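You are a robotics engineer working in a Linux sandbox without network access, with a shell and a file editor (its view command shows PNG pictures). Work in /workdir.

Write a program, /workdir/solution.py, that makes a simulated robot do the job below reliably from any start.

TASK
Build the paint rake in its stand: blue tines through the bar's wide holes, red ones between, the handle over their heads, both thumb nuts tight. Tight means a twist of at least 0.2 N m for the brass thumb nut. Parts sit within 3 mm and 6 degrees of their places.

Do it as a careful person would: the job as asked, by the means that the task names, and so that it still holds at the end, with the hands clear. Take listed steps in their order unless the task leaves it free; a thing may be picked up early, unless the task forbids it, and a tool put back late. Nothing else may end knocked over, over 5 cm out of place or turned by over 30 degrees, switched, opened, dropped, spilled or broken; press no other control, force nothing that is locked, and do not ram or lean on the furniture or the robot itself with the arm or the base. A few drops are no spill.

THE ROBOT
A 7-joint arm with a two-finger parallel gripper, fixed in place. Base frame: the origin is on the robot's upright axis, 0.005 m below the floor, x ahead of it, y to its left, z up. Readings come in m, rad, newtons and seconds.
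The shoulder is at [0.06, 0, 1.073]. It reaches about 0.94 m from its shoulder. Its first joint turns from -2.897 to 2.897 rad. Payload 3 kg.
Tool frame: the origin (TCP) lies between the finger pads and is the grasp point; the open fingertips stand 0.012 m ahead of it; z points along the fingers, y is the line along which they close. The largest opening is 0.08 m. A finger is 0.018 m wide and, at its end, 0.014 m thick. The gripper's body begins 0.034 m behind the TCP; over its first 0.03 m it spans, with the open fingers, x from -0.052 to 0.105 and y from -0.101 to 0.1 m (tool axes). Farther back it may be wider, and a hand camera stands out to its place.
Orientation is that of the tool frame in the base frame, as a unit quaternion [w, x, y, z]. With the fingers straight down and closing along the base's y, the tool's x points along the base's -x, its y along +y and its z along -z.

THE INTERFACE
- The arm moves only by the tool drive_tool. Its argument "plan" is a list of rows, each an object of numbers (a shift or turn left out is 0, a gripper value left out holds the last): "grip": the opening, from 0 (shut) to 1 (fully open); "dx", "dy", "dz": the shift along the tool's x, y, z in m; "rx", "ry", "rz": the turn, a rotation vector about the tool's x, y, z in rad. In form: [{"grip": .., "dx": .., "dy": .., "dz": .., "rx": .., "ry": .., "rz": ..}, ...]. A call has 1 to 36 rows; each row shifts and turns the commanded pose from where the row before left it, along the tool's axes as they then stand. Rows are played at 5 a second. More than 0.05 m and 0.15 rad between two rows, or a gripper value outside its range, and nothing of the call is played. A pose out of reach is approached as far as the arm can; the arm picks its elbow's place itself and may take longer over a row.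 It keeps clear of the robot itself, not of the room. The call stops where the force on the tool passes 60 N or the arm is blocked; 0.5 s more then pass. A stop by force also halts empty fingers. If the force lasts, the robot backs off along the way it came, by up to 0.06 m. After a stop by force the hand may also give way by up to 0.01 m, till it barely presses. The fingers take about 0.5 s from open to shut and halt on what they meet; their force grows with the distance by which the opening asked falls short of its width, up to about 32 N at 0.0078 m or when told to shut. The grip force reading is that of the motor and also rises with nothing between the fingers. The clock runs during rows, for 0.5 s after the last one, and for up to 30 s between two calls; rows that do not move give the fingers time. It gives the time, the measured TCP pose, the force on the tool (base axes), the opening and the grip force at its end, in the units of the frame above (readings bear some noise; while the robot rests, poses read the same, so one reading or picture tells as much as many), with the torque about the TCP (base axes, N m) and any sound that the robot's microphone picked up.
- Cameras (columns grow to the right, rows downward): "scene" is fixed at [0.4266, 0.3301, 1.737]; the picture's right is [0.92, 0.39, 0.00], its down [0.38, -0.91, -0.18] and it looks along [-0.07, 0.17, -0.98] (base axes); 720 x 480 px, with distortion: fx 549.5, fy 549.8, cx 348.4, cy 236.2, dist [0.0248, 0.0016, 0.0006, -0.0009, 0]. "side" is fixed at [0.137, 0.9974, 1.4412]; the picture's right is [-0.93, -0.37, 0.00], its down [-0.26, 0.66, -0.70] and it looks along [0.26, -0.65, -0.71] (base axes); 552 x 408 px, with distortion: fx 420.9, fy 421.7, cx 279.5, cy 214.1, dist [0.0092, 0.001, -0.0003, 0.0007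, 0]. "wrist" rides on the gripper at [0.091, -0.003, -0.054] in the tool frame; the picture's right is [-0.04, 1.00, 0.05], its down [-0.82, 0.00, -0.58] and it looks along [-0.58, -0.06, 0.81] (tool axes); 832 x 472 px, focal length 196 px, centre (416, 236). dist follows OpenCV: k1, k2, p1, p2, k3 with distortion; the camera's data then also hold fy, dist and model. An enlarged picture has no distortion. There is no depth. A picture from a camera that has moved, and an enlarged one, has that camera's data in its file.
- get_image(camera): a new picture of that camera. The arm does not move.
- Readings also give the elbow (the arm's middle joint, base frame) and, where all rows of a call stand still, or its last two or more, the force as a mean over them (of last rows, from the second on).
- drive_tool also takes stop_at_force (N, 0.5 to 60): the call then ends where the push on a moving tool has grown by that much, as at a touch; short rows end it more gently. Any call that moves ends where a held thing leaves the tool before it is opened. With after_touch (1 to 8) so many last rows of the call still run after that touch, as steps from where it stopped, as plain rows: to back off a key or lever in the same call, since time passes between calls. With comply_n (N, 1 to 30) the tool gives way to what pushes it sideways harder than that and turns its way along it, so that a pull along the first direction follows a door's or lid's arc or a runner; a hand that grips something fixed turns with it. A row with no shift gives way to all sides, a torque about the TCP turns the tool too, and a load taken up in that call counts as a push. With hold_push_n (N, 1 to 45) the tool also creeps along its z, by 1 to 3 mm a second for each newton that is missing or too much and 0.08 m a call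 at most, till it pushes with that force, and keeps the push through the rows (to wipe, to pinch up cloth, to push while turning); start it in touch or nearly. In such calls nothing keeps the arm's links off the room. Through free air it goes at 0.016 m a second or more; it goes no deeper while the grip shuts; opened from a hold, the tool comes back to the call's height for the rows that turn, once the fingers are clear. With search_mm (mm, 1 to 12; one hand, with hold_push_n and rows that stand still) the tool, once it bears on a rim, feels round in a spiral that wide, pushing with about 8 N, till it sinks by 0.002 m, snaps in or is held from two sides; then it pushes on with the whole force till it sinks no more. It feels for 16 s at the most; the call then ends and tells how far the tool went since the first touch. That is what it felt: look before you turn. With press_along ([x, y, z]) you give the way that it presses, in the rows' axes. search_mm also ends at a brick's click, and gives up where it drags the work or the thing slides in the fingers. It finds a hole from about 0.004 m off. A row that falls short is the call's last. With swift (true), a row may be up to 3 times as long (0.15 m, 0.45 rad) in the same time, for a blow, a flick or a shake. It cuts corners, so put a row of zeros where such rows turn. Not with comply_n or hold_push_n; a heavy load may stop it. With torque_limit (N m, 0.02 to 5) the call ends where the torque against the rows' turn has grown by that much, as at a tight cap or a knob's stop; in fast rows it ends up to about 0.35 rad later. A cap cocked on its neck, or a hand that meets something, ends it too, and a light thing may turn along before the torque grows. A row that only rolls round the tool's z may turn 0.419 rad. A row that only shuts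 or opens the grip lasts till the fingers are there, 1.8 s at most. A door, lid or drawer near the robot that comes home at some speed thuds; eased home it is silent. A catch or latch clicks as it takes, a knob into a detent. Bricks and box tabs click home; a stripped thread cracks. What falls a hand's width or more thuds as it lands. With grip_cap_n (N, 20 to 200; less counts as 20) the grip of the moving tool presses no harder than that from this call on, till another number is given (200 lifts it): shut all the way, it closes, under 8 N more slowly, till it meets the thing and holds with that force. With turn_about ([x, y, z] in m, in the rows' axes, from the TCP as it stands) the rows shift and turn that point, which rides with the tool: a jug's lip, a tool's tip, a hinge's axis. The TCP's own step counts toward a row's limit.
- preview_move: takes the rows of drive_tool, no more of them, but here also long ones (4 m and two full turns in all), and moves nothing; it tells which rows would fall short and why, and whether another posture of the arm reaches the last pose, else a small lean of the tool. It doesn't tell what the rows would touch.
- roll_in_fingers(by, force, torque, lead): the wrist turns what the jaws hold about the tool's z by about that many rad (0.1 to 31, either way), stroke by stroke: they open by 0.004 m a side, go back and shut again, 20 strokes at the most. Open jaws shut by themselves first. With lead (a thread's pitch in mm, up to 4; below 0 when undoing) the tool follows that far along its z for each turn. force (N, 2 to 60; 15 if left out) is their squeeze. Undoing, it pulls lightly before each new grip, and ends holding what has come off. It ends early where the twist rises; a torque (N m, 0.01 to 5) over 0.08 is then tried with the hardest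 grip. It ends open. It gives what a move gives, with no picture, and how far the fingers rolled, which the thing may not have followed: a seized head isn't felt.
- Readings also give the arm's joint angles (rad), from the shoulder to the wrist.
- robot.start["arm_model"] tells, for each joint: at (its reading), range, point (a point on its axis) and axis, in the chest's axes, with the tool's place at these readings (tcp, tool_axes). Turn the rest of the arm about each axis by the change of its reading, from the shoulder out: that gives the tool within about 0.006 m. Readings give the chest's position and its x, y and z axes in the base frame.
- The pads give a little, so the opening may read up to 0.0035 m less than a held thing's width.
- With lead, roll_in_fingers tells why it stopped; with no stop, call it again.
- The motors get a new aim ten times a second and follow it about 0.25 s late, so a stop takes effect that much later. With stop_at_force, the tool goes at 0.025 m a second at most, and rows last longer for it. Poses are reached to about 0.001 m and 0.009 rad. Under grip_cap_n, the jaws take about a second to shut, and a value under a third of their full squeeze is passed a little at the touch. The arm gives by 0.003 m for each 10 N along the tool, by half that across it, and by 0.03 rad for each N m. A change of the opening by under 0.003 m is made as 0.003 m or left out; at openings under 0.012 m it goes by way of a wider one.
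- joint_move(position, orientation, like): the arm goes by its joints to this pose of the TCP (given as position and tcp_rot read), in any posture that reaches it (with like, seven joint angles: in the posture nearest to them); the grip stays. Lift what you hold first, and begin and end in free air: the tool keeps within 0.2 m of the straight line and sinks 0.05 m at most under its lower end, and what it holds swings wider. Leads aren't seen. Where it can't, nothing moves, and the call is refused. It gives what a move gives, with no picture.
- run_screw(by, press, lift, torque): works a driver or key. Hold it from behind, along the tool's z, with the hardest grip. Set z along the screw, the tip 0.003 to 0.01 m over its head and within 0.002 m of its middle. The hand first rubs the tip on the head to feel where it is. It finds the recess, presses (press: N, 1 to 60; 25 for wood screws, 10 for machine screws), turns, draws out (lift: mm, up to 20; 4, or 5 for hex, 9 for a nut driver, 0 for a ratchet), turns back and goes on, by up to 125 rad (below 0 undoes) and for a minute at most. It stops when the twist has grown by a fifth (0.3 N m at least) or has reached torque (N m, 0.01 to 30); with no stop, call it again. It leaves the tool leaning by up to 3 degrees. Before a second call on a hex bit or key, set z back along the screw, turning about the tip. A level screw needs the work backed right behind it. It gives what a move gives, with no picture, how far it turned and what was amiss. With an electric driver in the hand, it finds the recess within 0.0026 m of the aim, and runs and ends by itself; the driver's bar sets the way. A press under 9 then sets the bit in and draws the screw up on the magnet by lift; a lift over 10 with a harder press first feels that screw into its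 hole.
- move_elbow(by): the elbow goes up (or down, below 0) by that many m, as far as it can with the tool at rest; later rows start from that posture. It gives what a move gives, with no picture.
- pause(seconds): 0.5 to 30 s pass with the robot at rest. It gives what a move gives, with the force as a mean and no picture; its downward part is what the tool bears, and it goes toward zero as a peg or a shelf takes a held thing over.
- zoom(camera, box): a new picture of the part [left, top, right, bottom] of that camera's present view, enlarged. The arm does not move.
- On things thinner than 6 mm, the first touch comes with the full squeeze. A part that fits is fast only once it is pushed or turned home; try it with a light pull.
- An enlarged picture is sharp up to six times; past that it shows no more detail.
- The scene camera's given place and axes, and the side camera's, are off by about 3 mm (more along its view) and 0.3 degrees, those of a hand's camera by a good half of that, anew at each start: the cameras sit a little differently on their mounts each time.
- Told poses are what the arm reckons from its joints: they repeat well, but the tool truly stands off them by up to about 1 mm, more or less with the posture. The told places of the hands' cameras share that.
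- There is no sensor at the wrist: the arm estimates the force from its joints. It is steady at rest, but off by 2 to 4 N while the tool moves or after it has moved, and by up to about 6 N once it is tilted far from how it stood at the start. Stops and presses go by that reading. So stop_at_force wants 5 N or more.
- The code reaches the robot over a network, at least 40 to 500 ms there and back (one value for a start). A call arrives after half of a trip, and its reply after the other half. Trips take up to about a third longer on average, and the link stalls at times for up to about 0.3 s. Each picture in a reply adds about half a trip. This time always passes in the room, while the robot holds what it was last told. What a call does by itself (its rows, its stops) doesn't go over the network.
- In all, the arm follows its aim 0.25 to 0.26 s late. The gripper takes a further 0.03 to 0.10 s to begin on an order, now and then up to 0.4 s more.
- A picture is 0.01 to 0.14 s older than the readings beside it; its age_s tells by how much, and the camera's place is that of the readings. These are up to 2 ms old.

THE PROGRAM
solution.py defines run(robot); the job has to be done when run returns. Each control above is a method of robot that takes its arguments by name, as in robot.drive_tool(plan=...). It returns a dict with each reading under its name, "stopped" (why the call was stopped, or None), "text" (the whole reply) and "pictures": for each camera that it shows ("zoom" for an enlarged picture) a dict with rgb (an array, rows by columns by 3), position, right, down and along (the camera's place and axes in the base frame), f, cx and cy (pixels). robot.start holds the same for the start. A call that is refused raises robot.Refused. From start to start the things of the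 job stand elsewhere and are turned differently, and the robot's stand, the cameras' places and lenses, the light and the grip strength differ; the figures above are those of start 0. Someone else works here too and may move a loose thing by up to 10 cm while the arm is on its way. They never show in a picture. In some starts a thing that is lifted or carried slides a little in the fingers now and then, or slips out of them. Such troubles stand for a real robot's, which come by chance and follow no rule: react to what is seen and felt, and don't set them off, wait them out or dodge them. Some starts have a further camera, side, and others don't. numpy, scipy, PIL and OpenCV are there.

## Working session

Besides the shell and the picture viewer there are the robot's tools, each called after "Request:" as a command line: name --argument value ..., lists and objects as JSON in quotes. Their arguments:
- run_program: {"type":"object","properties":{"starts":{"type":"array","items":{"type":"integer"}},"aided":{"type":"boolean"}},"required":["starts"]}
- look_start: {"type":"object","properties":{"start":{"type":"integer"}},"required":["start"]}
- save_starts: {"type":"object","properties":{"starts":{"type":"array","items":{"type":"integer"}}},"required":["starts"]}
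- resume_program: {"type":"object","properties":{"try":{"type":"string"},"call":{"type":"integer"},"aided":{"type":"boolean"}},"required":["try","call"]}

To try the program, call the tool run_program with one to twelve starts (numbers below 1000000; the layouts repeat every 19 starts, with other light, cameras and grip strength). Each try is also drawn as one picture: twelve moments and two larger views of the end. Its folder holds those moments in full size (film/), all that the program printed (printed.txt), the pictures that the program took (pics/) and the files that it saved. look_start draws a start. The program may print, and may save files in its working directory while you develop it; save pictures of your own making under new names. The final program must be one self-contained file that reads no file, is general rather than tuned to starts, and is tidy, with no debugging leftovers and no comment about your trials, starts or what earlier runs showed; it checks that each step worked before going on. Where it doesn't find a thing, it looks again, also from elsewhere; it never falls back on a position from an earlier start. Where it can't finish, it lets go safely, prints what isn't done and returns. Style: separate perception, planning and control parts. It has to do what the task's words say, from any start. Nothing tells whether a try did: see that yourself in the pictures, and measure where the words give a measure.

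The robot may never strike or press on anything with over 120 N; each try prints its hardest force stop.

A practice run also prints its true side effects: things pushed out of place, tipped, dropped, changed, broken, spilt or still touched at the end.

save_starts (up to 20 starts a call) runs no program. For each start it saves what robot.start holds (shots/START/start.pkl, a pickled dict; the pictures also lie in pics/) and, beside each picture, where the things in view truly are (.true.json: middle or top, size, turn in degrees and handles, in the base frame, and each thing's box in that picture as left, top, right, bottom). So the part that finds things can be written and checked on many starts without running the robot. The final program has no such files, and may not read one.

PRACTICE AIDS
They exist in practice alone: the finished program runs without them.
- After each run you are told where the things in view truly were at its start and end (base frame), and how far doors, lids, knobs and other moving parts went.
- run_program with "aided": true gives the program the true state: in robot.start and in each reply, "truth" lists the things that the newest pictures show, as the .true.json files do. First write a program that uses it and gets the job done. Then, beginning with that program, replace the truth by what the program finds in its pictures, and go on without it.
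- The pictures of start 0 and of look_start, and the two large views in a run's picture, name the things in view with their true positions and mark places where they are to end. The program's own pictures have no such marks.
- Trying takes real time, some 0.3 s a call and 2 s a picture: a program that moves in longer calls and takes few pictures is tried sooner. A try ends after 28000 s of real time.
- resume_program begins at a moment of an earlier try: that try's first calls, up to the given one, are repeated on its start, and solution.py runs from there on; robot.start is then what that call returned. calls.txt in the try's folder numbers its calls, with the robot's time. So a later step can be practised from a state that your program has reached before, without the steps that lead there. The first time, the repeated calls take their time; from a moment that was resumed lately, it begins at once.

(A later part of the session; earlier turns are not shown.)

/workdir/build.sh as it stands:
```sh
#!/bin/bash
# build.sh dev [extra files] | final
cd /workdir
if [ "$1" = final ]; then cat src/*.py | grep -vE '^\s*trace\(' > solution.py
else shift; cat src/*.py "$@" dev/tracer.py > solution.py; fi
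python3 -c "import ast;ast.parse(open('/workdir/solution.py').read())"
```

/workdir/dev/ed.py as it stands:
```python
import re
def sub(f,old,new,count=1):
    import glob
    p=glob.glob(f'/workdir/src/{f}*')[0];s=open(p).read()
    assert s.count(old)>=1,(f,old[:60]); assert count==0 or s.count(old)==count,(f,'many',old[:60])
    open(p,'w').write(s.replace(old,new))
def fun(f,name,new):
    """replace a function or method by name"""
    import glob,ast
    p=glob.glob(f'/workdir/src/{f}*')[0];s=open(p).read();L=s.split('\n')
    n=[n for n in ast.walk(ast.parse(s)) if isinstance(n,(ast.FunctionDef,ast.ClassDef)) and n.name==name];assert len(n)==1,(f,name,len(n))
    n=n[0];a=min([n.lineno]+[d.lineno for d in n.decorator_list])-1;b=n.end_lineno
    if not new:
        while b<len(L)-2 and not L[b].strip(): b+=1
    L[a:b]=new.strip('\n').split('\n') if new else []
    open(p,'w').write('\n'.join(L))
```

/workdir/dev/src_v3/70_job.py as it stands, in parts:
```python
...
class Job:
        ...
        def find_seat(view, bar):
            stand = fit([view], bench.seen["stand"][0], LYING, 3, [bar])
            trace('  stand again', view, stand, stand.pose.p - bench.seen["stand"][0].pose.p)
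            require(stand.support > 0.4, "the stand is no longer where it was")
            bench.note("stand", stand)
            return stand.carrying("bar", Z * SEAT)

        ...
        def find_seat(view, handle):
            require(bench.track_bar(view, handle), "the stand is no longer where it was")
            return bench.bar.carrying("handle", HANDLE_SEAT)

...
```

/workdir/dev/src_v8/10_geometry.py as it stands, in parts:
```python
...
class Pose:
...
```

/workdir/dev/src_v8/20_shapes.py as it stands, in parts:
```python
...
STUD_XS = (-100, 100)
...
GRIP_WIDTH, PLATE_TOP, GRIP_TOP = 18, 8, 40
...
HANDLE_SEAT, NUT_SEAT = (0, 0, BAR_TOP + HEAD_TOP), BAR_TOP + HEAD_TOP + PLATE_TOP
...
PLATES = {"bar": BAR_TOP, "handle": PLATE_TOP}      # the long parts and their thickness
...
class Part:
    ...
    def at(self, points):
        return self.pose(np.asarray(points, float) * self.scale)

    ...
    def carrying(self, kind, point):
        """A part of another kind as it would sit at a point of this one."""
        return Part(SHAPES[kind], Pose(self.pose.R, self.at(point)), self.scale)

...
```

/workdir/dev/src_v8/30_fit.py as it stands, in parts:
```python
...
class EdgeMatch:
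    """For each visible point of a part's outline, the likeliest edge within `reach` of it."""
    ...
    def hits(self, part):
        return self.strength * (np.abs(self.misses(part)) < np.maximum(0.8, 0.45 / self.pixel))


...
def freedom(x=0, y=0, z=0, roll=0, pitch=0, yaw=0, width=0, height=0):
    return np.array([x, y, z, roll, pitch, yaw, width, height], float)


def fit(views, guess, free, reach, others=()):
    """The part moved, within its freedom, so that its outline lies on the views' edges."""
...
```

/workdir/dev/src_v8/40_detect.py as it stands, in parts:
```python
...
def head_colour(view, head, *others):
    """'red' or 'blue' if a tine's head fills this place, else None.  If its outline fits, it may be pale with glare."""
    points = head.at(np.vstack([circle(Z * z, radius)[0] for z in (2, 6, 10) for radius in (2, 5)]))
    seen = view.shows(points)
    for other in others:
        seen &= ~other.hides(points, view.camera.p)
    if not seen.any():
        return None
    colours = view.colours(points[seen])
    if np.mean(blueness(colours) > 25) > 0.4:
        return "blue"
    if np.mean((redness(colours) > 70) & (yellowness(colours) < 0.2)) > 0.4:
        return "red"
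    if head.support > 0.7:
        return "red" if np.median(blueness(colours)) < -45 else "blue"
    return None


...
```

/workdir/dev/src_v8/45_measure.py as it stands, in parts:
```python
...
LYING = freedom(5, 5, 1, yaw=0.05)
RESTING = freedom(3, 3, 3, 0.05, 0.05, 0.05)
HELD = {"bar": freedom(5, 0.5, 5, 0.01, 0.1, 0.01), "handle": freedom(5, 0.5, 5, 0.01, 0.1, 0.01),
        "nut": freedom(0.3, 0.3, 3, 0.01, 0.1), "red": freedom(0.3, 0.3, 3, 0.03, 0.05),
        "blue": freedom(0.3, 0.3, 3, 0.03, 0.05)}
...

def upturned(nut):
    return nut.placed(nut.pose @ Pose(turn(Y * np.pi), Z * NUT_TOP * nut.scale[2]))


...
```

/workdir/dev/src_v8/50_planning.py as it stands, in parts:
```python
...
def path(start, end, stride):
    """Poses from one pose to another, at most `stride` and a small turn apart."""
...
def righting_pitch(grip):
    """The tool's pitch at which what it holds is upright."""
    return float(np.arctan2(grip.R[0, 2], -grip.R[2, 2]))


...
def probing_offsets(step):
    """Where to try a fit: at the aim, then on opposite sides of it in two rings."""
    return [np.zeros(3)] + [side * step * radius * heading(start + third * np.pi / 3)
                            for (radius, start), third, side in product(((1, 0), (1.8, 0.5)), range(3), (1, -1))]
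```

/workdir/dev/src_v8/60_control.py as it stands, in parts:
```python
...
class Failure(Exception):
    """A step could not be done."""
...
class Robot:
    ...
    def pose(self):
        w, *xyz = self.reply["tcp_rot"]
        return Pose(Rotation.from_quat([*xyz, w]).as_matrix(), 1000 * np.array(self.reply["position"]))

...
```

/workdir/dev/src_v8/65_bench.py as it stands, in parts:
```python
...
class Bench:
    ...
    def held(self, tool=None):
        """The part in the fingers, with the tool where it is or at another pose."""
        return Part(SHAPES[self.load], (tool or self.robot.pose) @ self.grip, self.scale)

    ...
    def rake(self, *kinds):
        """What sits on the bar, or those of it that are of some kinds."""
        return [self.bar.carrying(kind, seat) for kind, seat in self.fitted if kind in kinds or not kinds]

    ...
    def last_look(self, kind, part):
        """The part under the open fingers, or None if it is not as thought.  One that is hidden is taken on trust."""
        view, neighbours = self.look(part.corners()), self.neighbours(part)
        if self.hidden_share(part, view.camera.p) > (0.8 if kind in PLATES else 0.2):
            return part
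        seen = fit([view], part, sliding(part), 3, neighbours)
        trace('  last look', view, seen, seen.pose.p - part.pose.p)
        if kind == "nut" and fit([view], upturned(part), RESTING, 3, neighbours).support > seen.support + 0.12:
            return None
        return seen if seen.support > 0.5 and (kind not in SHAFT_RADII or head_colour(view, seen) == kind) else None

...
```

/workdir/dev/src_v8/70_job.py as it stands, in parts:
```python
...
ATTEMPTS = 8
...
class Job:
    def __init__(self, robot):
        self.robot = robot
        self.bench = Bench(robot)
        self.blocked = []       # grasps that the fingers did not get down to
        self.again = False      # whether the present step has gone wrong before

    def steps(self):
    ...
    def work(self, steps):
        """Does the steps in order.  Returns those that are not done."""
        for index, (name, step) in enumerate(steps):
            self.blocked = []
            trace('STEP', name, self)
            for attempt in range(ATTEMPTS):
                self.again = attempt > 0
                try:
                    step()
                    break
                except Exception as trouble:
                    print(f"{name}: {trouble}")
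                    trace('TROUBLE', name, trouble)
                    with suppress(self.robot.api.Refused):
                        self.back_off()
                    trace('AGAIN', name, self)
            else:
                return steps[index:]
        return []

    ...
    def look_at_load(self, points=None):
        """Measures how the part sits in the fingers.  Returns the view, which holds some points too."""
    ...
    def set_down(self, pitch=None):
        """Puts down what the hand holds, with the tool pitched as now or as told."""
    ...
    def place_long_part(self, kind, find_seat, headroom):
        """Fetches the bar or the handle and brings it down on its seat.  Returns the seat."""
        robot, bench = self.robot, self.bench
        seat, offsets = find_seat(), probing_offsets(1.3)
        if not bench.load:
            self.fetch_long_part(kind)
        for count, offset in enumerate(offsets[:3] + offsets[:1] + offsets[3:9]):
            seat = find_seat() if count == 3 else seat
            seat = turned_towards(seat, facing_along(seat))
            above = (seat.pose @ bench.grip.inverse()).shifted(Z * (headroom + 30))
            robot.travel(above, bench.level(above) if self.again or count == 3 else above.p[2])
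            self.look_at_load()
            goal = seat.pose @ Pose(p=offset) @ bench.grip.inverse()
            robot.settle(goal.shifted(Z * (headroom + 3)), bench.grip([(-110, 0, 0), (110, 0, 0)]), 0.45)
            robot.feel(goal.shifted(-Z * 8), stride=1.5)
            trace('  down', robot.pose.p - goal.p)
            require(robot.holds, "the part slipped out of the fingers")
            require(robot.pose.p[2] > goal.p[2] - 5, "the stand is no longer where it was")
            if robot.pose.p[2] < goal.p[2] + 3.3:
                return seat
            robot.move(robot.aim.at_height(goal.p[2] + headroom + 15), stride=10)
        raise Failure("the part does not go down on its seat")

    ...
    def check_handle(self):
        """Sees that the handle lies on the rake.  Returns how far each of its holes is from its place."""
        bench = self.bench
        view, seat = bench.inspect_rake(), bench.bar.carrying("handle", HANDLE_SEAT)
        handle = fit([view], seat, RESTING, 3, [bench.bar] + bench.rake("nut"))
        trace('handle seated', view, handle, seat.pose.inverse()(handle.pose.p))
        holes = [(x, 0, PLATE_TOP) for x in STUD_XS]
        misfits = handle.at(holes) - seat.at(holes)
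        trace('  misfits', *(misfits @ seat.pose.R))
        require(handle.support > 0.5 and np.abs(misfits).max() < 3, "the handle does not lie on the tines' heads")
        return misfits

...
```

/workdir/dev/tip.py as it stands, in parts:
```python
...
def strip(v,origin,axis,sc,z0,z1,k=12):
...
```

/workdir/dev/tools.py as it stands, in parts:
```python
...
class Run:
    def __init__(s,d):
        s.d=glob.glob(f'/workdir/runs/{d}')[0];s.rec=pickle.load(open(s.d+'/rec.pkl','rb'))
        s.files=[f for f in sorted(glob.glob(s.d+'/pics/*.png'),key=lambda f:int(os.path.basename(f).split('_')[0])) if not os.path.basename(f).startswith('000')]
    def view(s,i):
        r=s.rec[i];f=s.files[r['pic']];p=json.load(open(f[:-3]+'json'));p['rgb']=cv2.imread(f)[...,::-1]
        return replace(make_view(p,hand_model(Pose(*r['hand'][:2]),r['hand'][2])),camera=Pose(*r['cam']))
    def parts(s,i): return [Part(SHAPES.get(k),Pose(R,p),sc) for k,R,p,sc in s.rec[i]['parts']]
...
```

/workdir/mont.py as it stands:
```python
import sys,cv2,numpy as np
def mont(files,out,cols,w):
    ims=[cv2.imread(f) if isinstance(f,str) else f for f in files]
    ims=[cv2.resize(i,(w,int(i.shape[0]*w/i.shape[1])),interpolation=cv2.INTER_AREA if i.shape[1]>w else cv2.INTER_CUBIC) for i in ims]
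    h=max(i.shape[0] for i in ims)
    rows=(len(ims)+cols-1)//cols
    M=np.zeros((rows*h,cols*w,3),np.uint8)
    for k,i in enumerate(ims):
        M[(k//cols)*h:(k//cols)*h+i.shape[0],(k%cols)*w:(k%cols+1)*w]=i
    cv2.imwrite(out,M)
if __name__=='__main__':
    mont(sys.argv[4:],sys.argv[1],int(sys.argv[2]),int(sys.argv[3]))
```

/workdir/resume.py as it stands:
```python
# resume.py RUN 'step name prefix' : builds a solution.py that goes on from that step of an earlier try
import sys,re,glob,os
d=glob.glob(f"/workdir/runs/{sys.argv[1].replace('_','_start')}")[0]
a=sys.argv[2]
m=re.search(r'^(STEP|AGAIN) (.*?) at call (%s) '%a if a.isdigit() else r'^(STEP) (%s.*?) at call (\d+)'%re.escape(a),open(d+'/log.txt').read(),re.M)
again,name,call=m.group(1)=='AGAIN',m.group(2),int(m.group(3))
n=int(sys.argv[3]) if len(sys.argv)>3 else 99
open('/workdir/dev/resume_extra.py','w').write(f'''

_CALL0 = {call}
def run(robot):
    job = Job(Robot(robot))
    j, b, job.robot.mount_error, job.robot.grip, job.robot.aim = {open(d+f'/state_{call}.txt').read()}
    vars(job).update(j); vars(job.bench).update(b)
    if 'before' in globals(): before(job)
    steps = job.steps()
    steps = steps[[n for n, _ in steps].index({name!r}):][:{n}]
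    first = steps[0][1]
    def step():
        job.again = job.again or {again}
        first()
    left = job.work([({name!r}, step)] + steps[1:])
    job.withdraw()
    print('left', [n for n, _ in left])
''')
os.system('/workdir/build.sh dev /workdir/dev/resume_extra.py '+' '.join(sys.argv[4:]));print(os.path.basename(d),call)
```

View /tmp/x.png

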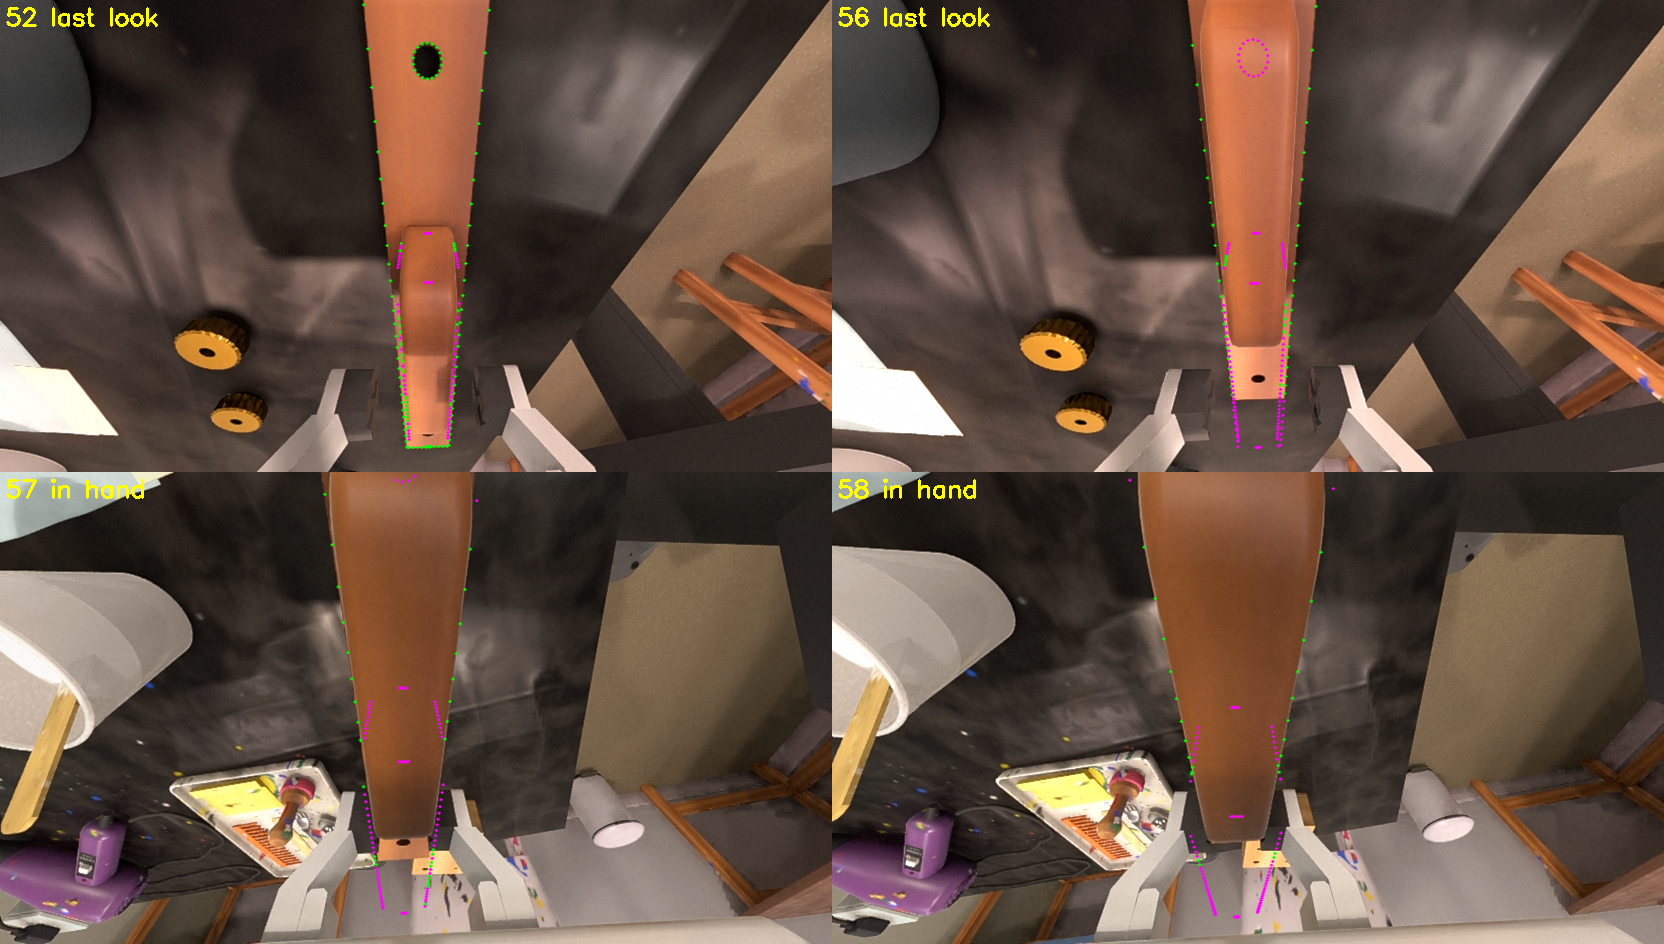

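```bash
cd /workdir && cat > /tmp/a.py <<'E'
import sys;sys.path.insert(0,'dev')
from tools import *
def ring_support(view,part):
    rims=replace(part,shape=[s for s in part.shape if isinstance(s,Ring)])
    m=EdgeMatch(view,rims,0.8,[part])
    return len(m.points), (m.hits(rims).mean() if len(m.points) else -1)
out={'last look':[], 'in hand':[]}
for d in sorted(glob.glob('runs/0[2-4]*')):
    if not os.path.exists(d+'/rec.pkl'): continue
    if int(os.path.basename(d)[:3])<28: continue
    try: r=Run(os.path.basename(d))
    except Exception as e: continue
    for i,rec in enumerate(r.rec):
        t=rec['tag'].strip()
        if t in out and rec['parts'] and rec['parts'][0][0] in ('bar','handle'):
            try:
                v=r.view(i);p=r.parts(i)[0]
            except Exception as e: continue
            m=EdgeMatch(v,p,0.8)
            if not len(m.points): continue
            n,s=ring_support(v,p)
            out[t].append((round(s,2),n,round(m.hits(p)@m.weights/m.weights.sum(),2),rec['parts'][0][0],os.path.basename(d),i,round(p.pose.tilt,2)))
for t in out:
    print(t,len(out[t]))
    for o in sorted(out[t])[:45]: print('  ',*o)
E
python3 /tmp/a.py
```

```text
last look 164
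   -1 0 0.84 bar 049_start165 22 1.57
   -1 0 0.98 bar 034_start117 37 1.57
   0.0 18 0.04 handle 049_start164 49 0.0
   0.0 18 0.13 handle 039_start135 48 0.0
   0.04 18 0.12 handle 049_start158 51 0.0
   0.06 18 0.51 handle 049_start161 56 0.0
   0.07 18 0.18 handle 049_start147 50 0.0
   0.89 106 0.91 bar 030_start51 17 0.0
   0.9 106 0.89 bar 039_start149 17 0.0
   0.9 106 0.9 bar 028_start44 16 0.0
   0.9 106 0.92 bar 028_start38 16 0.0
   0.92 106 0.92 bar 034_start132 17 0.0
   0.94 18 0.86 handle 034_start112 59 0.0
   0.94 18 0.96 handle 034_start117 76 0.0
   0.94 18 0.97 handle 035_start120 51 0.0
   0.94 18 0.97 handle 035_start130 50 0.0
   0.94 18 0.97 handle 039_start156 49 0.0
   0.94 18 0.98 handle 031_start106 50 0.0
   0.94 18 0.98 handle 034_start115 67 0.0
   0.94 18 0.98 handle 034_start118 50 0.0
   0.94 18 0.98 handle 034_start131 53 0.0
   0.94 18 0.98 handle 035_start130 59 0.0
   0.94 18 0.98 handle 035_start148 50 0.0
   0.94 18 0.98 handle 039_start135 53 0.0
   0.94 18 0.98 handle 049_start159 50 0.0
   0.94 18 0.98 handle 049_start163 50 0.0
   0.94 106 0.93 bar 030_start54 17 0.0
   0.95 106 0.94 bar 031_start111 17 0.0
   0.96 101 0.95 bar 034_start131 17 0.0
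   0.96 106 0.95 bar 034_start115 17 0.0
   0.96 106 0.95 bar 039_start151 16 0.0
   0.97 106 0.96 bar 028_start43 17 0.0
   0.97 106 0.96 bar 039_start152 17 0.0
   0.97 106 0.96 bar 049_start151 16 0.0
   0.97 106 0.97 bar 035_start124 17 0.0
   0.98 96 0.96 bar 031_start110 17 0.0
   0.98 99 0.97 bar 035_start148 17 0.0
   0.98 106 0.74 bar 039_start157 30 1.94
   0.98 106 0.97 bar 028_start41 17 0.0
   0.98 106 0.97 bar 030_start56 17 0.0
   0.99 106 0.94 bar 030_start47 17 0.0
   0.99 106 0.95 bar 031_start110 26 0.0
   0.99 106 0.96 bar 030_start52 17 0.0
   0.99 106 0.96 bar 034_start117 25 0.0
   0.99 106 0.96 bar 049_start147 17 0.0
in hand 288
   -1 0 0.86 handle 049_start161 58 0.09
   -1 0 0.87 handle 049_start161 59 0.11
   0.1 4 0.71 handle 049_start161 57 0.01
   0.5 18 0.75 handle 030_start56 55 0.01
   0.55 18 0.76 handle 034_start132 53 0.01
   0.56 18 0.74 handle 034_start118 72 0.06
   0.56 18 0.8 handle 031_start100 68 0.09
   0.56 18 0.8 handle 031_start102 53 0.0
   0.61 18 0.72 handle 030_start52 54 0.01
   0.61 18 0.73 handle 034_start131 62 0.02
   0.61 18 0.74 handle 039_start149 53 0.03
   0.61 18 0.75 handle 031_start108 51 0.02
   0.61 18 0.77 handle 030_start56 53 0.01
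   0.61 18 0.81 handle 030_start54 52 0.0
   0.61 18 0.82 handle 031_start104 52 0.0
   0.62 18 0.84 handle 034_start116 51 0.01
   0.65 18 0.79 handle 031_start100 72 0.05
   0.67 18 0.79 handle 034_start112 61 0.03
   0.67 18 0.8 handle 034_start118 64 0.06
   0.67 18 0.83 handle 031_start110 80 0.0
   0.67 18 0.85 handle 030_start51 53 0.0
   0.68 27 0.47 handle 049_start161 63 0.26
   0.69 18 0.85 handle 030_start55 69 0.01
   0.7 18 0.81 handle 030_start48 52 0.01
   0.7 18 0.82 handle 034_start118 60 0.05
   0.72 18 0.79 handle 034_start131 70 0.01
   0.72 18 0.82 handle 034_start118 66 0.06
   0.72 18 0.84 handle 030_start46 53 0.01
   0.72 18 0.84 handle 031_start101 54 0.0
   0.72 18 0.84 handle 031_start106 54 0.01
   0.72 18 0.84 handle 039_start156 50 0.0
   0.72 18 0.85 handle 030_start49 67 0.0
   0.72 18 0.85 handle 030_start55 67 0.04
   0.72 18 0.89 handle 031_start108 52 0.01
   0.72 18 0.89 handle 049_start163 51 0.01
   0.74 18 0.89 handle 034_start114 53 0.0
   0.76 18 0.85 handle 034_start128 55 0.0
   0.76 18 0.91 handle 030_start50 51 0.01
   0.77 18 0.87 handle 030_start52 55 0.0
   0.77 18 0.88 handle 034_start131 67 0.02
   0.78 18 0.79 handle 034_start118 52 0.07
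   0.78 18 0.82 handle 031_start103 57 0.03
   0.78 18 0.88 handle 030_start55 55 0.02
   0.78 18 0.89 handle 030_start52 53 0.01
   0.78 18 0.89 handle 034_start131 59 0.03
```

```bash
cd /workdir && cat > /tmp/a.py <<'E'
import sys;sys.path.insert(0,'dev')
from tools import *
rows=[]
for d in sorted(glob.glob('runs/0[3-4]*')):
    if not os.path.exists(d+'/rec.pkl'): continue
    try: r=Run(os.path.basename(d))
    except Exception as e: continue
    nuts=False;bar=None
    for i,rec in enumerate(r.rec):
        t=rec['tag'].strip()
        if t=='nut on stud': nuts=True
        if t=='track bar': bar=r.parts(i)[0]
        if t=='handle seated' and nuts and bar:
            v=r.view(i);seat=bar.carrying('handle',HANDLE_SEAT)
            others=[bar]+[bar.carrying('nut',(x,0,NUT_SEAT)) for x in STUD_XS]
            res=[]
            for fr in (RESTING,freedom(2,2,0.3,yaw=0.02),freedom(2,2,0,yaw=0.02)):
                h=fit([v],seat,fr,3,others)
                holes=[(x,0,PLATE_TOP) for x in STUD_XS]
                m=(h.at(holes)-seat.at(holes))@seat.pose.R
                res.append(f"{h.support:.2f} {np.abs(m).max(0).round(1)}")
            rows.append((os.path.basename(d),i,*res))
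for x in rows: print(*x,sep=' | ')
E
python3 /tmp/a.py; grep -n "def parking_options" -A22 src/50_planning.py; grep -n "def righting_pitch" -A8 src/50_planning.py; grep -n "LEAST_PITCH" src/50_planning.py
```

```text
030_start45 | 104 | 0.99 [0.6 1.5 0.3] | 0.99 [0.7 1.5 0.3] | 0.96 [0.3 1.4 0. ]
030_start46 | 99 | 0.97 [0.1 1.2 1.2] | 0.94 [1.1 0.9 0.3] | 0.93 [1.5 0.8 0. ]
030_start47 | 100 | 0.94 [0.5 1.1 0.9] | 0.96 [1.2 1.4 0.3] | 0.94 [1.5 1.3 0. ]
030_start48 | 98 | 0.98 [0.3 0.9 0.5] | 0.96 [0.2 0.9 0.3] | 0.94 [0.2 0.8 0. ]
030_start49 | 115 | 0.96 [0.8 1.4 1.7] | 0.97 [0.7 1.3 0.2] | 0.97 [0.9 1.3 0. ]
030_start51 | 101 | 0.99 [0.5 1.1 0.7] | 0.99 [0.  1.2 0.2] | 0.99 [0.2 1.1 0. ]
030_start52 | 109 | 0.90 [0.1 1.5 2. ] | 0.86 [0.1 1.3 0.1] | 0.86 [0.1 1.2 0. ]
030_start53 | 106 | 0.93 [0.7 1.4 0.8] | 0.94 [0.3 1.4 0.3] | 0.94 [0.  1.4 0. ]
030_start54 | 102 | 0.96 [0.1 1.6 1.2] | 0.97 [1.1 1.2 0.1] | 0.98 [1.1 1.2 0. ]
030_start55 | 126 | 0.93 [0.9 1.  1.7] | 0.93 [0.8 1.4 0.3] | 0.94 [0.5 1.3 0. ]
030_start56 | 100 | 0.90 [1.8 1.6 2.3] | 0.94 [0.3 0.8 0.3] | 0.94 [0.1 0.7 0. ]
031_start100 | 119 | 0.97 [1.  1.5 1.3] | 0.96 [0.3 1.3 0.2] | 0.97 [0.5 1.2 0. ]
031_start101 | 108 | 0.97 [1.2 1.5 1.8] | 0.96 [0.  1.3 0.1] | 0.96 [0.  1.3 0. ]
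031_start102 | 97 | 0.97 [1.  1.  1.7] | 0.96 [0.7 0.5 0.2] | 0.95 [0.9 0.5 0. ]
031_start104 | 100 | 0.97 [0.3 0.7 0.9] | 0.97 [0.1 0.6 0.4] | 0.94 [0.6 0.5 0. ]
031_start105 | 106 | 0.94 [0.3 1.2 1.4] | 0.94 [0.9 1.3 0.3] | 0.93 [1.3 1.2 0. ]
031_start106 | 103 | 0.96 [0.5 1.4 1.3] | 0.97 [0.7 1.2 0.2] | 0.98 [0.9 1.1 0. ]
031_start107 | 113 | 0.94 [0.5 1.4 2.1] | 0.98 [0.2 1.  0.1] | 0.98 [0.3 0.9 0. ]
031_start108 | 100 | 0.99 [0.4 1.1 0.4] | 0.99 [0.3 1.1 0.3] | 0.98 [0.2 1.  0. ]
031_start110 | 133 | 0.96 [0.5 1.1 0.7] | 0.96 [0.  1.2 0.2] | 0.96 [0.2 1.2 0. ]
031_start111 | 100 | 0.99 [1.2 1.6 1. ] | 0.98 [0.3 1.3 0.2] | 0.98 [0.1 1.3 0. ]
032_start109 | 38 | 0.00 [0. 0. 0.] | 0.00 [0. 0. 0.] | 0.00 [0. 0. 0.]
034_start112 | 115 | 0.88 [0.2 0.6 1.8] | 0.88 [1.7 0.4 0.2] | 0.88 [1.8 0.3 0. ]
034_start113 | 107 | 0.97 [0.1 0.6 0.6] | 0.95 [0.3 0.5 0.2] | 0.95 [0.5 0.4 0. ]
034_start114 | 101 | 0.98 [0.2 0.7 1.6] | 0.96 [1.1 1.2 0.3] | 0.95 [0.9 1.1 0. ]
034_start115 | 115 | 0.99 [0.4 0.3 0.5] | 0.99 [0.3 0.3 0.2] | 0.99 [0.2 0.4 0. ]
034_start116 | 104 | 0.99 [0.  1.1 1. ] | 0.99 [0.7 1.3 0.3] | 0.99 [0.9 1.3 0. ]
034_start117 | 130 | 0.95 [1.5 0.9 2. ] | 0.96 [0.1 0.6 0.2] | 0.96 [0.3 0.7 0. ]
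034_start117 | 133 | 0.97 [1.6 1.  1.7] | 0.96 [0.2 0.5 0.2] | 0.96 [0.5 0.6 0. ]
034_start118 | 125 | 0.94 [1.  1.  0.8] | 0.96 [0.4 1.3 0.3] | 0.93 [0.2 1.1 0. ]
034_start122 | 111 | 0.92 [0.4 1.9 2.6] | 0.94 [0.2 1.5 0.2] | 0.93 [0.1 1.4 0. ]
034_start128 | 115 | 0.92 [0.1 1.8 1.9] | 0.94 [0.2 1.5 0.1] | 0.94 [0.1 1.4 0. ]
034_start128 | 118 | 0.94 [0.4 1.4 1.8] | 0.94 [0.  1.1 0.1] | 0.94 [0.1 1.  0. ]
034_start131 | 120 | 0.92 [0.7 0.9 0.9] | 0.92 [0.2 0.7 0.2] | 0.95 [0.3 0.6 0. ]
034_start132 | 106 | 0.97 [0.7 2.  2.4] | 0.97 [1.  1.1 0.2] | 0.97 [1.1 1.  0. ]
035_start119 | 97 | 0.96 [0.6 0.6 0.8] | 0.98 [0.1 0.8 0.4] | 0.94 [0.5 0.7 0. ]
035_start120 | 97 | 0.95 [0.2 2.  2.1] | 0.95 [0.1 1.3 0.2] | 0.95 [0.1 1.3 0. ]
035_start120 | 100 | 0.96 [0.5 1.4 1.5] | 0.97 [0.1 0.8 0.1] | 0.97 [0.1 0.8 0. ]
035_start121 | 97 | 0.99 [0.9 1.6 1.7] | 0.98 [0.1 1.3 0.2] | 0.98 [0.  1.2 0. ]
035_start123 | 99 | 0.99 [0.8 1.2 0.5] | 0.99 [0.9 1.2 0.3] | 0.96 [1.2 1.1 0. ]
035_start124 | 101 | 0.97 [1.8 1.2 1.9] | 0.95 [0.4 0.7 0.2] | 0.95 [0.2 0.6 0. ]
035_start125 | 98 | 0.93 [0.5 0.9 1.6] | 0.96 [0.8 1.3 0.4] | 0.93 [1.2 1.3 0. ]
035_start126 | 110 | 0.96 [0.5 1.4 1.2] | 0.96 [0.2 1.2 0.2] | 0.96 [0.  1.2 0. ]
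035_start127 | 113 | 0.97 [0.9 1.2 0.9] | 0.97 [0.3 1.3 0.2] | 0.96 [0.2 1.2 0. ]
035_start129 | 108 | 0.93 [0.7 1.3 1.1] | 0.92 [0.2 1.3 0.2] | 0.93 [0.3 1.3 0. ]
035_start130 | 106 | 0.99 [0.2 0.9 0.6] | 0.96 [0.2 0.9 0.5] | 0.94 [0.6 0.7 0. ]
035_start133 | 95 | 0.99 [0.  0.7 0.6] | 0.99 [0.  0.8 0.5] | 0.95 [0.4 0.6 0. ]
035_start148 | 106 | 0.86 [1.5 0.8 2.2] | 0.88 [0.9 1.4 0.3] | 0.86 [0.7 1.3 0. ]
039_start135 | 106 | 0.96 [0.  1.4 0.5] | 0.96 [0.1 1.3 0.3] | 0.95 [0.4 1.3 0. ]
039_start146 | 104 | 0.98 [0.7 1.1 0.6] | 0.97 [0.5 1.2 0.4] | 0.94 [0.1 1.1 0. ]
039_start149 | 104 | 0.98 [0.1 1.5 1.5] | 0.98 [0.1 1.4 0.1] | 0.98 [0.1 1.3 0. ]
039_start150 | 97 | 0.95 [0.7 1.  1.6] | 0.97 [0.5 0.6 0.2] | 0.97 [0.7 0.6 0. ]
039_start152 | 114 | 0.98 [0.3 0.6 0.4] | 0.97 [0.4 0.6 0.3] | 0.97 [0.1 0.5 0. ]
039_start153 | 103 | 0.95 [0.2 1.4 0.9] | 0.98 [0.4 1.3 0.2] | 0.98 [0.7 1.3 0. ]
039_start154 | 102 | 0.98 [0.5 0.7 1. ] | 0.99 [0.1 0.5 0.4] | 0.95 [0.5 0.3 0. ]
039_start155 | 96 | 0.98 [1.5 0.9 2.2] | 0.97 [0.2 0.3 0.2] | 0.96 [0.5 0.2 0. ]
039_start155 | 99 | 0.94 [0.9 1.  2.2] | 0.97 [0.  0.3 0.2] | 0.97 [0.  0.3 0. ]
039_start156 | 91 | 0.95 [0.9 1.5 1.9] | 0.97 [0.  1.2 0.2] | 0.97 [0.  1.1 0. ]
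039_start157 | 115 | 0.97 [0.6 1.5 2. ] | 0.98 [0.  1.3 0.2] | 0.98 [0.1 1.2 0. ]
049_start147 | 120 | 0.94 [0.3 1.4 1.6] | 0.95 [0.1 1.2 0.3] | 0.94 [0.5 1.1 0. ]
049_start151 | 114 | 0.97 [0.1 0.9 1.5] | 0.97 [0.5 0.5 0.2] | 0.98 [0.7 0.4 0. ]
049_start158 | 105 | 0.95 [0.3 0.8 3.3] | 0.98 [0.  0.5 0.2] | 0.97 [0.  0.6 0. ]
049_start158 | 108 | 0.94 [0.2 1.  4. ] | 0.98 [0.1 0.5 0.2] | 0.97 [0.  0.6 0. ]
049_start158 | 111 | 0.94 [0.4 0.9 3.5] | 0.97 [0.1 0.5 0.2] | 0.96 [0.  0.6 0. ]
049_start158 | 114 | 0.94 [0.3 0.9 3.4] | 0.98 [0.1 0.5 0.2] | 0.98 [0.  0.5 0. ]
049_start158 | 117 | 0.98 [0.3 0.9 2. ] | 0.97 [0.1 0.5 0.2] | 0.97 [0.  0.5 0. ]
049_start159 | 110 | 0.92 [2.  1.6 1.7] | 0.99 [0.2 1.1 0.1] | 0.99 [0.1 1.  0. ]
049_start160 | 105 | 0.95 [1.6 1.4 2. ] | 0.97 [0.  0.7 0.2] | 0.95 [0.1 0.6 0. ]
049_start162 | 100 | 0.96 [1.7 1.7 2.2] | 0.94 [0.  1.4 0.1] | 0.94 [0.  1.3 0. ]
049_start163 | 98 | 0.96 [1.3 1.5 1.6] | 0.96 [0.3 1.2 0.2] | 0.95 [0.2 1.1 0. ]
049_start164 | 116 | 0.99 [1.  1.5 1.6] | 0.97 [0.6 1.3 0.2] | 0.97 [0.7 1.2 0. ]
049_start165 | 109 | 0.98 [0.5 0.6 0.8] | 0.97 [0.1 0.7 0.4] | 0.92 [0.2 0.6 0. ]
049_start167 | 111 | 0.94 [0.2 1.3 0.7] | 0.93 [0.6 1.4 0.3] | 0.93 [0.7 1.3 0. ]
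304:def parking_options(load, attitude, opening, spots, obstacles):
305-    """Poses that put a load on the table where it is easy to take again.
306-
307-    The load is given in the tool's frame, and `attitude` turns the tool from upright.
308-    """
309-    crowd, table, options = KDTree(obstacles[:, :2]), KDTree(spots), []
310-    is_round = np.ptp(load.corners(), axis=0).max() < WIDEST
311-    for spot, facing in product(spots, all_round(15)):
312-        tool = tool_at(spot, facing) @ Pose(attitude)
313-        hang = tool.p[2] - load.placed(tool @ load.pose).foot
314-        tool = tool.shifted(Z * max(hang, lowest_grasp(np.arcsin(tool.R[2, 0])) - 1))
315-        part = load.placed(tool @ load.pose)
316-        room = crowd.query(part.hull()[:, :2])[0].min()
317-        drawback = max(70 - room, 0.1 * (room - 70), 20 * (25 - room)) + max(stretch(tool_at(spot, 0)) - 650, 0)
318-        drawback += table.query(part.corners())[0].max()
319-        if is_round and part.pose.tilt > 0.5:
320-            again = righting_grasps(part, opening)[0][0]
321-            drawback += strain(again) + crowding(again, opening, obstacles)
322-        options.append((tool, opening, drawback))
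323-    return options
324-
325-
326-def settled_grip(tool, part):
335:def righting_pitch(grip):
336-    """The tool's pitch at which what it holds is upright."""
337-    return float(np.arctan2(grip.R[0, 2], -grip.R[2, 2]))
338-
339-
340-def free_arc(point, opening, obstacles):
341-    """The widest range of facings (least, most) through which the upright hand can turn at a point."""
342-    facings = bearing(point) + ROLL_MIDDLE + np.linspace(-2.3, 2.3, 47)
343-    rooms = np.array([clearance(tool_at(point, facing), opening, obstacles) for facing in facings])
13:LEAST_PITCH, MOST_PITCH, MOST_LEAN = -0.5, 0.8, 0.56    # at which the hand still clears the table under its fingers
259:        for pitch, offset in product(np.arange(LEAST_PITCH + 0.1, MOST_PITCH + 0.01, 0.1), offsets):
```

```bash
cd /workdir && cat > /tmp/e.py <<'E'
import sys;sys.path.insert(0,'dev')
from ed import *
import re
sub('45','''RESTING = freedom(3, 3, 3, 0.05, 0.05, 0.05)
''','''RESTING = freedom(3, 3, 3, 0.05, 0.05, 0.05)
CLAMPED = freedom(2, 2, 0.3, yaw=0.02)
''')
sub('45','''def upturned(nut):''','''def holes_match(view, part, others=(), unseen=True):
    """Whether a long part's holes show in their places: its long edges alone fit wherever it lies along them."""
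    rims = replace(part, shape=[solid for solid in part.shape if isinstance(solid, Ring)])
    match = EdgeMatch(view, rims, 0.8, [part, *others])
    return match.hits(rims).mean() > 0.3 if len(match.points) > 8 else unseen


def upturned(nut):''')
sub('65','''            return None
        return seen if seen.support > 0.5 and''','''            return None
        if kind in PLATES and not holes_match(view, seen, neighbours):
            return None
        return seen if seen.support > 0.5 and''')
sub('70','''        self.again = False      # whether the present step has gone wrong before
''','''        self.setbacks = 0       # how often the present step has gone wrong
''')
sub('70','''            for attempt in range(ATTEMPTS):
                self.again = attempt > 0
''','''            for self.setbacks in range(ATTEMPTS):
''')
sub('70','''        seat, offsets = find_seat(), probing_offsets(1.3)
        if not bench.load:''','''        if bench.load and self.setbacks > 1:
            self.set_down(righting_pitch(bench.grip))
        seat, offsets = find_seat(), probing_offsets(1.3)
        if not bench.load:''')
sub('70','''            self.look_at_load()
            goal = seat.pose @ Pose(p=offset)''','''            view = self.look_at_load()
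            if abs(righting_pitch(bench.grip)) > 0.2 or not holes_match(view, view.load, unseen=False):
                self.set_down(righting_pitch(bench.grip))
                raise Failure("the part sat badly in the fingers and has been put down")
            goal = seat.pose @ Pose(p=offset)''')
sub('70','''        handle = fit([view], seat, RESTING, 3, [bench.bar] + bench.rake("nut"))''','''        handle = fit([view], seat, CLAMPED if bench.rake("nut") else RESTING, 3, [bench.bar] + bench.rake("nut"))''')
s=open('src/70_job.py').read()
s=s.replace('self.again','self.setbacks').replace('''            for self.setbacks in range(ATTEMPTS):
''','''            for attempt in range(ATTEMPTS):
                self.setbacks = attempt
''')
open('src/70_job.py','w').write(s)
E
python3 /tmp/e.py; grep -n "again" dev/tracer.py resume.py | cut -c1-200; grep -h "in hand" runs/0[34]*/log.txt | grep -E "<(bar|handle)" | awk '{print $(NF-1), $7}' | tr -d '-' | sort -n -r | head -20; cat dev/tracer.py | cut -c1-220 | head -80
```

```text
resume.py:6:again,name,call=m.group(1)=='AGAIN',m.group(2),int(m.group(3))
resume.py:20:        job.again = job.again or {again}
44.13 <handle
29. <handle
12.75 <handle
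11.76 <handle
6.14 <handle
5.3 <handle
4.94 <handle
4.84 <handle
4.61 <handle
4.5 <bar
4.45 <handle
4.41 <handle
3.76 <handle
3.74 <bar
3.73 <handle
3.69 <handle
3.62 <bar
3.61 <bar
3.25 <handle
2.68 <handle


# ---- development tracing (not part of the final program) ----
import pickle as _pickle, traceback as _tb, time as _time
np.set_printoptions(precision=2, suppress=True, linewidth=250)
_S = dict(t0=_time.time(), log=None, pics=0, calls=globals().get('_CALL0', 0), rec=[], ids={})
_make_view = make_view
def make_view(picture, hand):
    v = _make_view(picture, hand); _S['ids'][id(v.rgb)] = picture.get('_n'); return v
def _kind(p):
    return next((k for k, s in SHAPES.items() if s is p.shape), 'part')
def _src(a):
    if isinstance(a, Part): return f"Part(SHAPES[{_kind(a)!r}],{_src(a.pose)},{_src(a.scale)})"
    if isinstance(a, Pose): return f"Pose({_src(a.R)},{_src(a.p)})"
    if isinstance(a, np.ndarray): return f"np.array({a.tolist()}).reshape({a.shape})"
    if isinstance(a, dict): return '{' + ','.join(f'{k!r}:{_src(v)}' for k, v in a.items() if k not in ('robot', 'bench', 'troubles')) + '}'
    if isinstance(a, list): return '[' + ','.join(map(_src, a)) + ']'
    if isinstance(a, tuple): return '(' + ''.join(_src(b) + ',' for b in a) + ')'
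    return repr(a)
def _fmt(a):
    if isinstance(a, Exception) and not isinstance(a, Failure): return _tb.format_exc()
    if isinstance(a, Job):
        open(f"state_{_S['calls']}.txt", 'w').write(_src((vars(a), vars(a.bench), a.robot.mount_error, a.robot.grip, a.robot.aim)))
        return f"at call {_S['calls']} real {_time.time() - _S['t0']:.0f} cpu {_time.process_time():.0f}"
    if isinstance(a, Part): return f"<{_kind(a)} {a.pose.p} yaw {np.degrees(a.pose.yaw):.2f} tilt {np.degrees(a.pose.tilt):.1f} sup {a.support:.2f}>"
    if isinstance(a, View): return f"[pic {_S['ids'].get(id(a.rgb))} rec {len(_S['rec'])}]"
    if isinstance(a, Pose): return f"<{a.p} {np.degrees(turn_vector(a.R))}>"
    if isinstance(a, (float, np.floating)): return f"{a:.2f}"
    return str(a)
def trace(*args):
    print(*map(_fmt, args), file=_S['log'], flush=True)
    v = next((a for a in args if isinstance(a, View)), None)
    if v is not None:
        dots = []
        for p in args:
            if isinstance(p, Part):
                m = EdgeMatch(v, p, 0.8); dots.append(np.column_stack([v.project(p.at(m.points)), m.hits(p)]).astype(np.float32))
        _S['rec'].append(dict(tag=args[0].strip(), pic=_S['ids'].get(id(v.rgb)), cam=(v.camera.R, v.camera.p), hand=(v.hand.pose.R, v.hand.pose.p, 2 * v.hand.shape[-3].low[1]),
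            parts=[(_kind(p), p.pose.R, p.pose.p, p.scale) for p in args if isinstance(p, Part)], dots=dots))
class _Proxy:
    def __init__(s, api): s._a = api; s.start = api.start; s.Refused = api.Refused; s._last = set()
    def __getattr__(s, name):
        def call(**k):
            d = {a: b for a, b in k.items() if a != 'plan'}
            try: r = getattr(s._a, name)(**k)
            except s._a.Refused as e:
                trace('  # REFUSED', name, d, e); raise
            _S['calls'] += 1
            for p in r.get('pictures', {}).values(): p['_n'] = _S['pics']; _S['pics'] += 1
            if 'position' in r and not r.get('pictures'):
                known = ('clock', 'position', 'tcp_rot', 'wrist_force', 'moment', 'opening', 'grip_force', 'joint', 'elbow', 'chest', 'mean force', 'stopped')
                extra = [l for l in r['text'].split('\n') if not l.startswith(known)]
                trace(f"  #{_S['calls']}", name[:5], len(k.get('plan', [])), d or '', 't', r['clock'], np.array(r['position']) * 1000, 'F', r['wrist_force'], 'Mz', r['moment'][2], 'open', r['opening'] * 1000, r['grip_for
            if r.get('truth'):
                now = {(t['name'], tuple(t['centre']), t['yaw'], t['tilt']) for t in r['truth'] if any(w in t['name'] for w in ('rake', 'tine', 'nut'))}
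                if now - s._last: trace('  truth', *sorted(now - s._last))
                s._last |= now
            return r
        return call
class _Limit(BaseException): pass
_run = run
def run(robot):
    _S['log'] = open('log.txt', 'w'); t0 = _time.time()
    try: _run(_Proxy(robot))
    except (Exception, _Limit):
        trace('CRASH', _tb.format_exc()); print('CRASH', _tb.format_exc()[-300:])
    trace('END real', _time.time() - t0, 'pics', _S['pics'])
    _pickle.dump(_S['rec'], open('rec.pkl', 'wb'))
_trace0 = trace
def trace(*args):
    _trace0(*args)
    if _time.time() - _S['t0'] > globals().get('_LIMIT', 2000) and args[0] not in ('CRASH', 'END'): raise _Limit('development time limit')
```

```bash
cd /workdir && cat > /tmp/e.py <<'E'
import sys;sys.path.insert(0,'dev')
from ed import *
sub('70','abs(righting_pitch(bench.grip)) > 0.2 or','abs(righting_pitch(bench.grip)) > 0.25 or')
sub('70','if bench.load and self.setbacks > 1:','if bench.load and (self.setbacks > 1 or bench.held().pose.tilt > 0.5):')
E
python3 /tmp/e.py; sed -i 's/job.again = job.again or {again}/job.setbacks = job.setbacks or {again}/' resume.py
cat > dev/force_down.py <<'E'


_holes_match, _forced = holes_match, set()
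def holes_match(view, part, others=(), unseen=True):
    if not unseen and id(part.shape) not in _forced:
        _forced.add(id(part.shape)); return False
    return _holes_match(view, part, others, unseen)
_steps = Job.steps
Job.steps = lambda self: [s for s in _steps(self) if s[0] in ("finding the parts", "the bar in the stand", "the handle") or s[0][:6] in ("tine 1", "tine 6")]
E
./build.sh dev dev/force_down.py && python3 dev/undef.py
```

```text
(no output)
```

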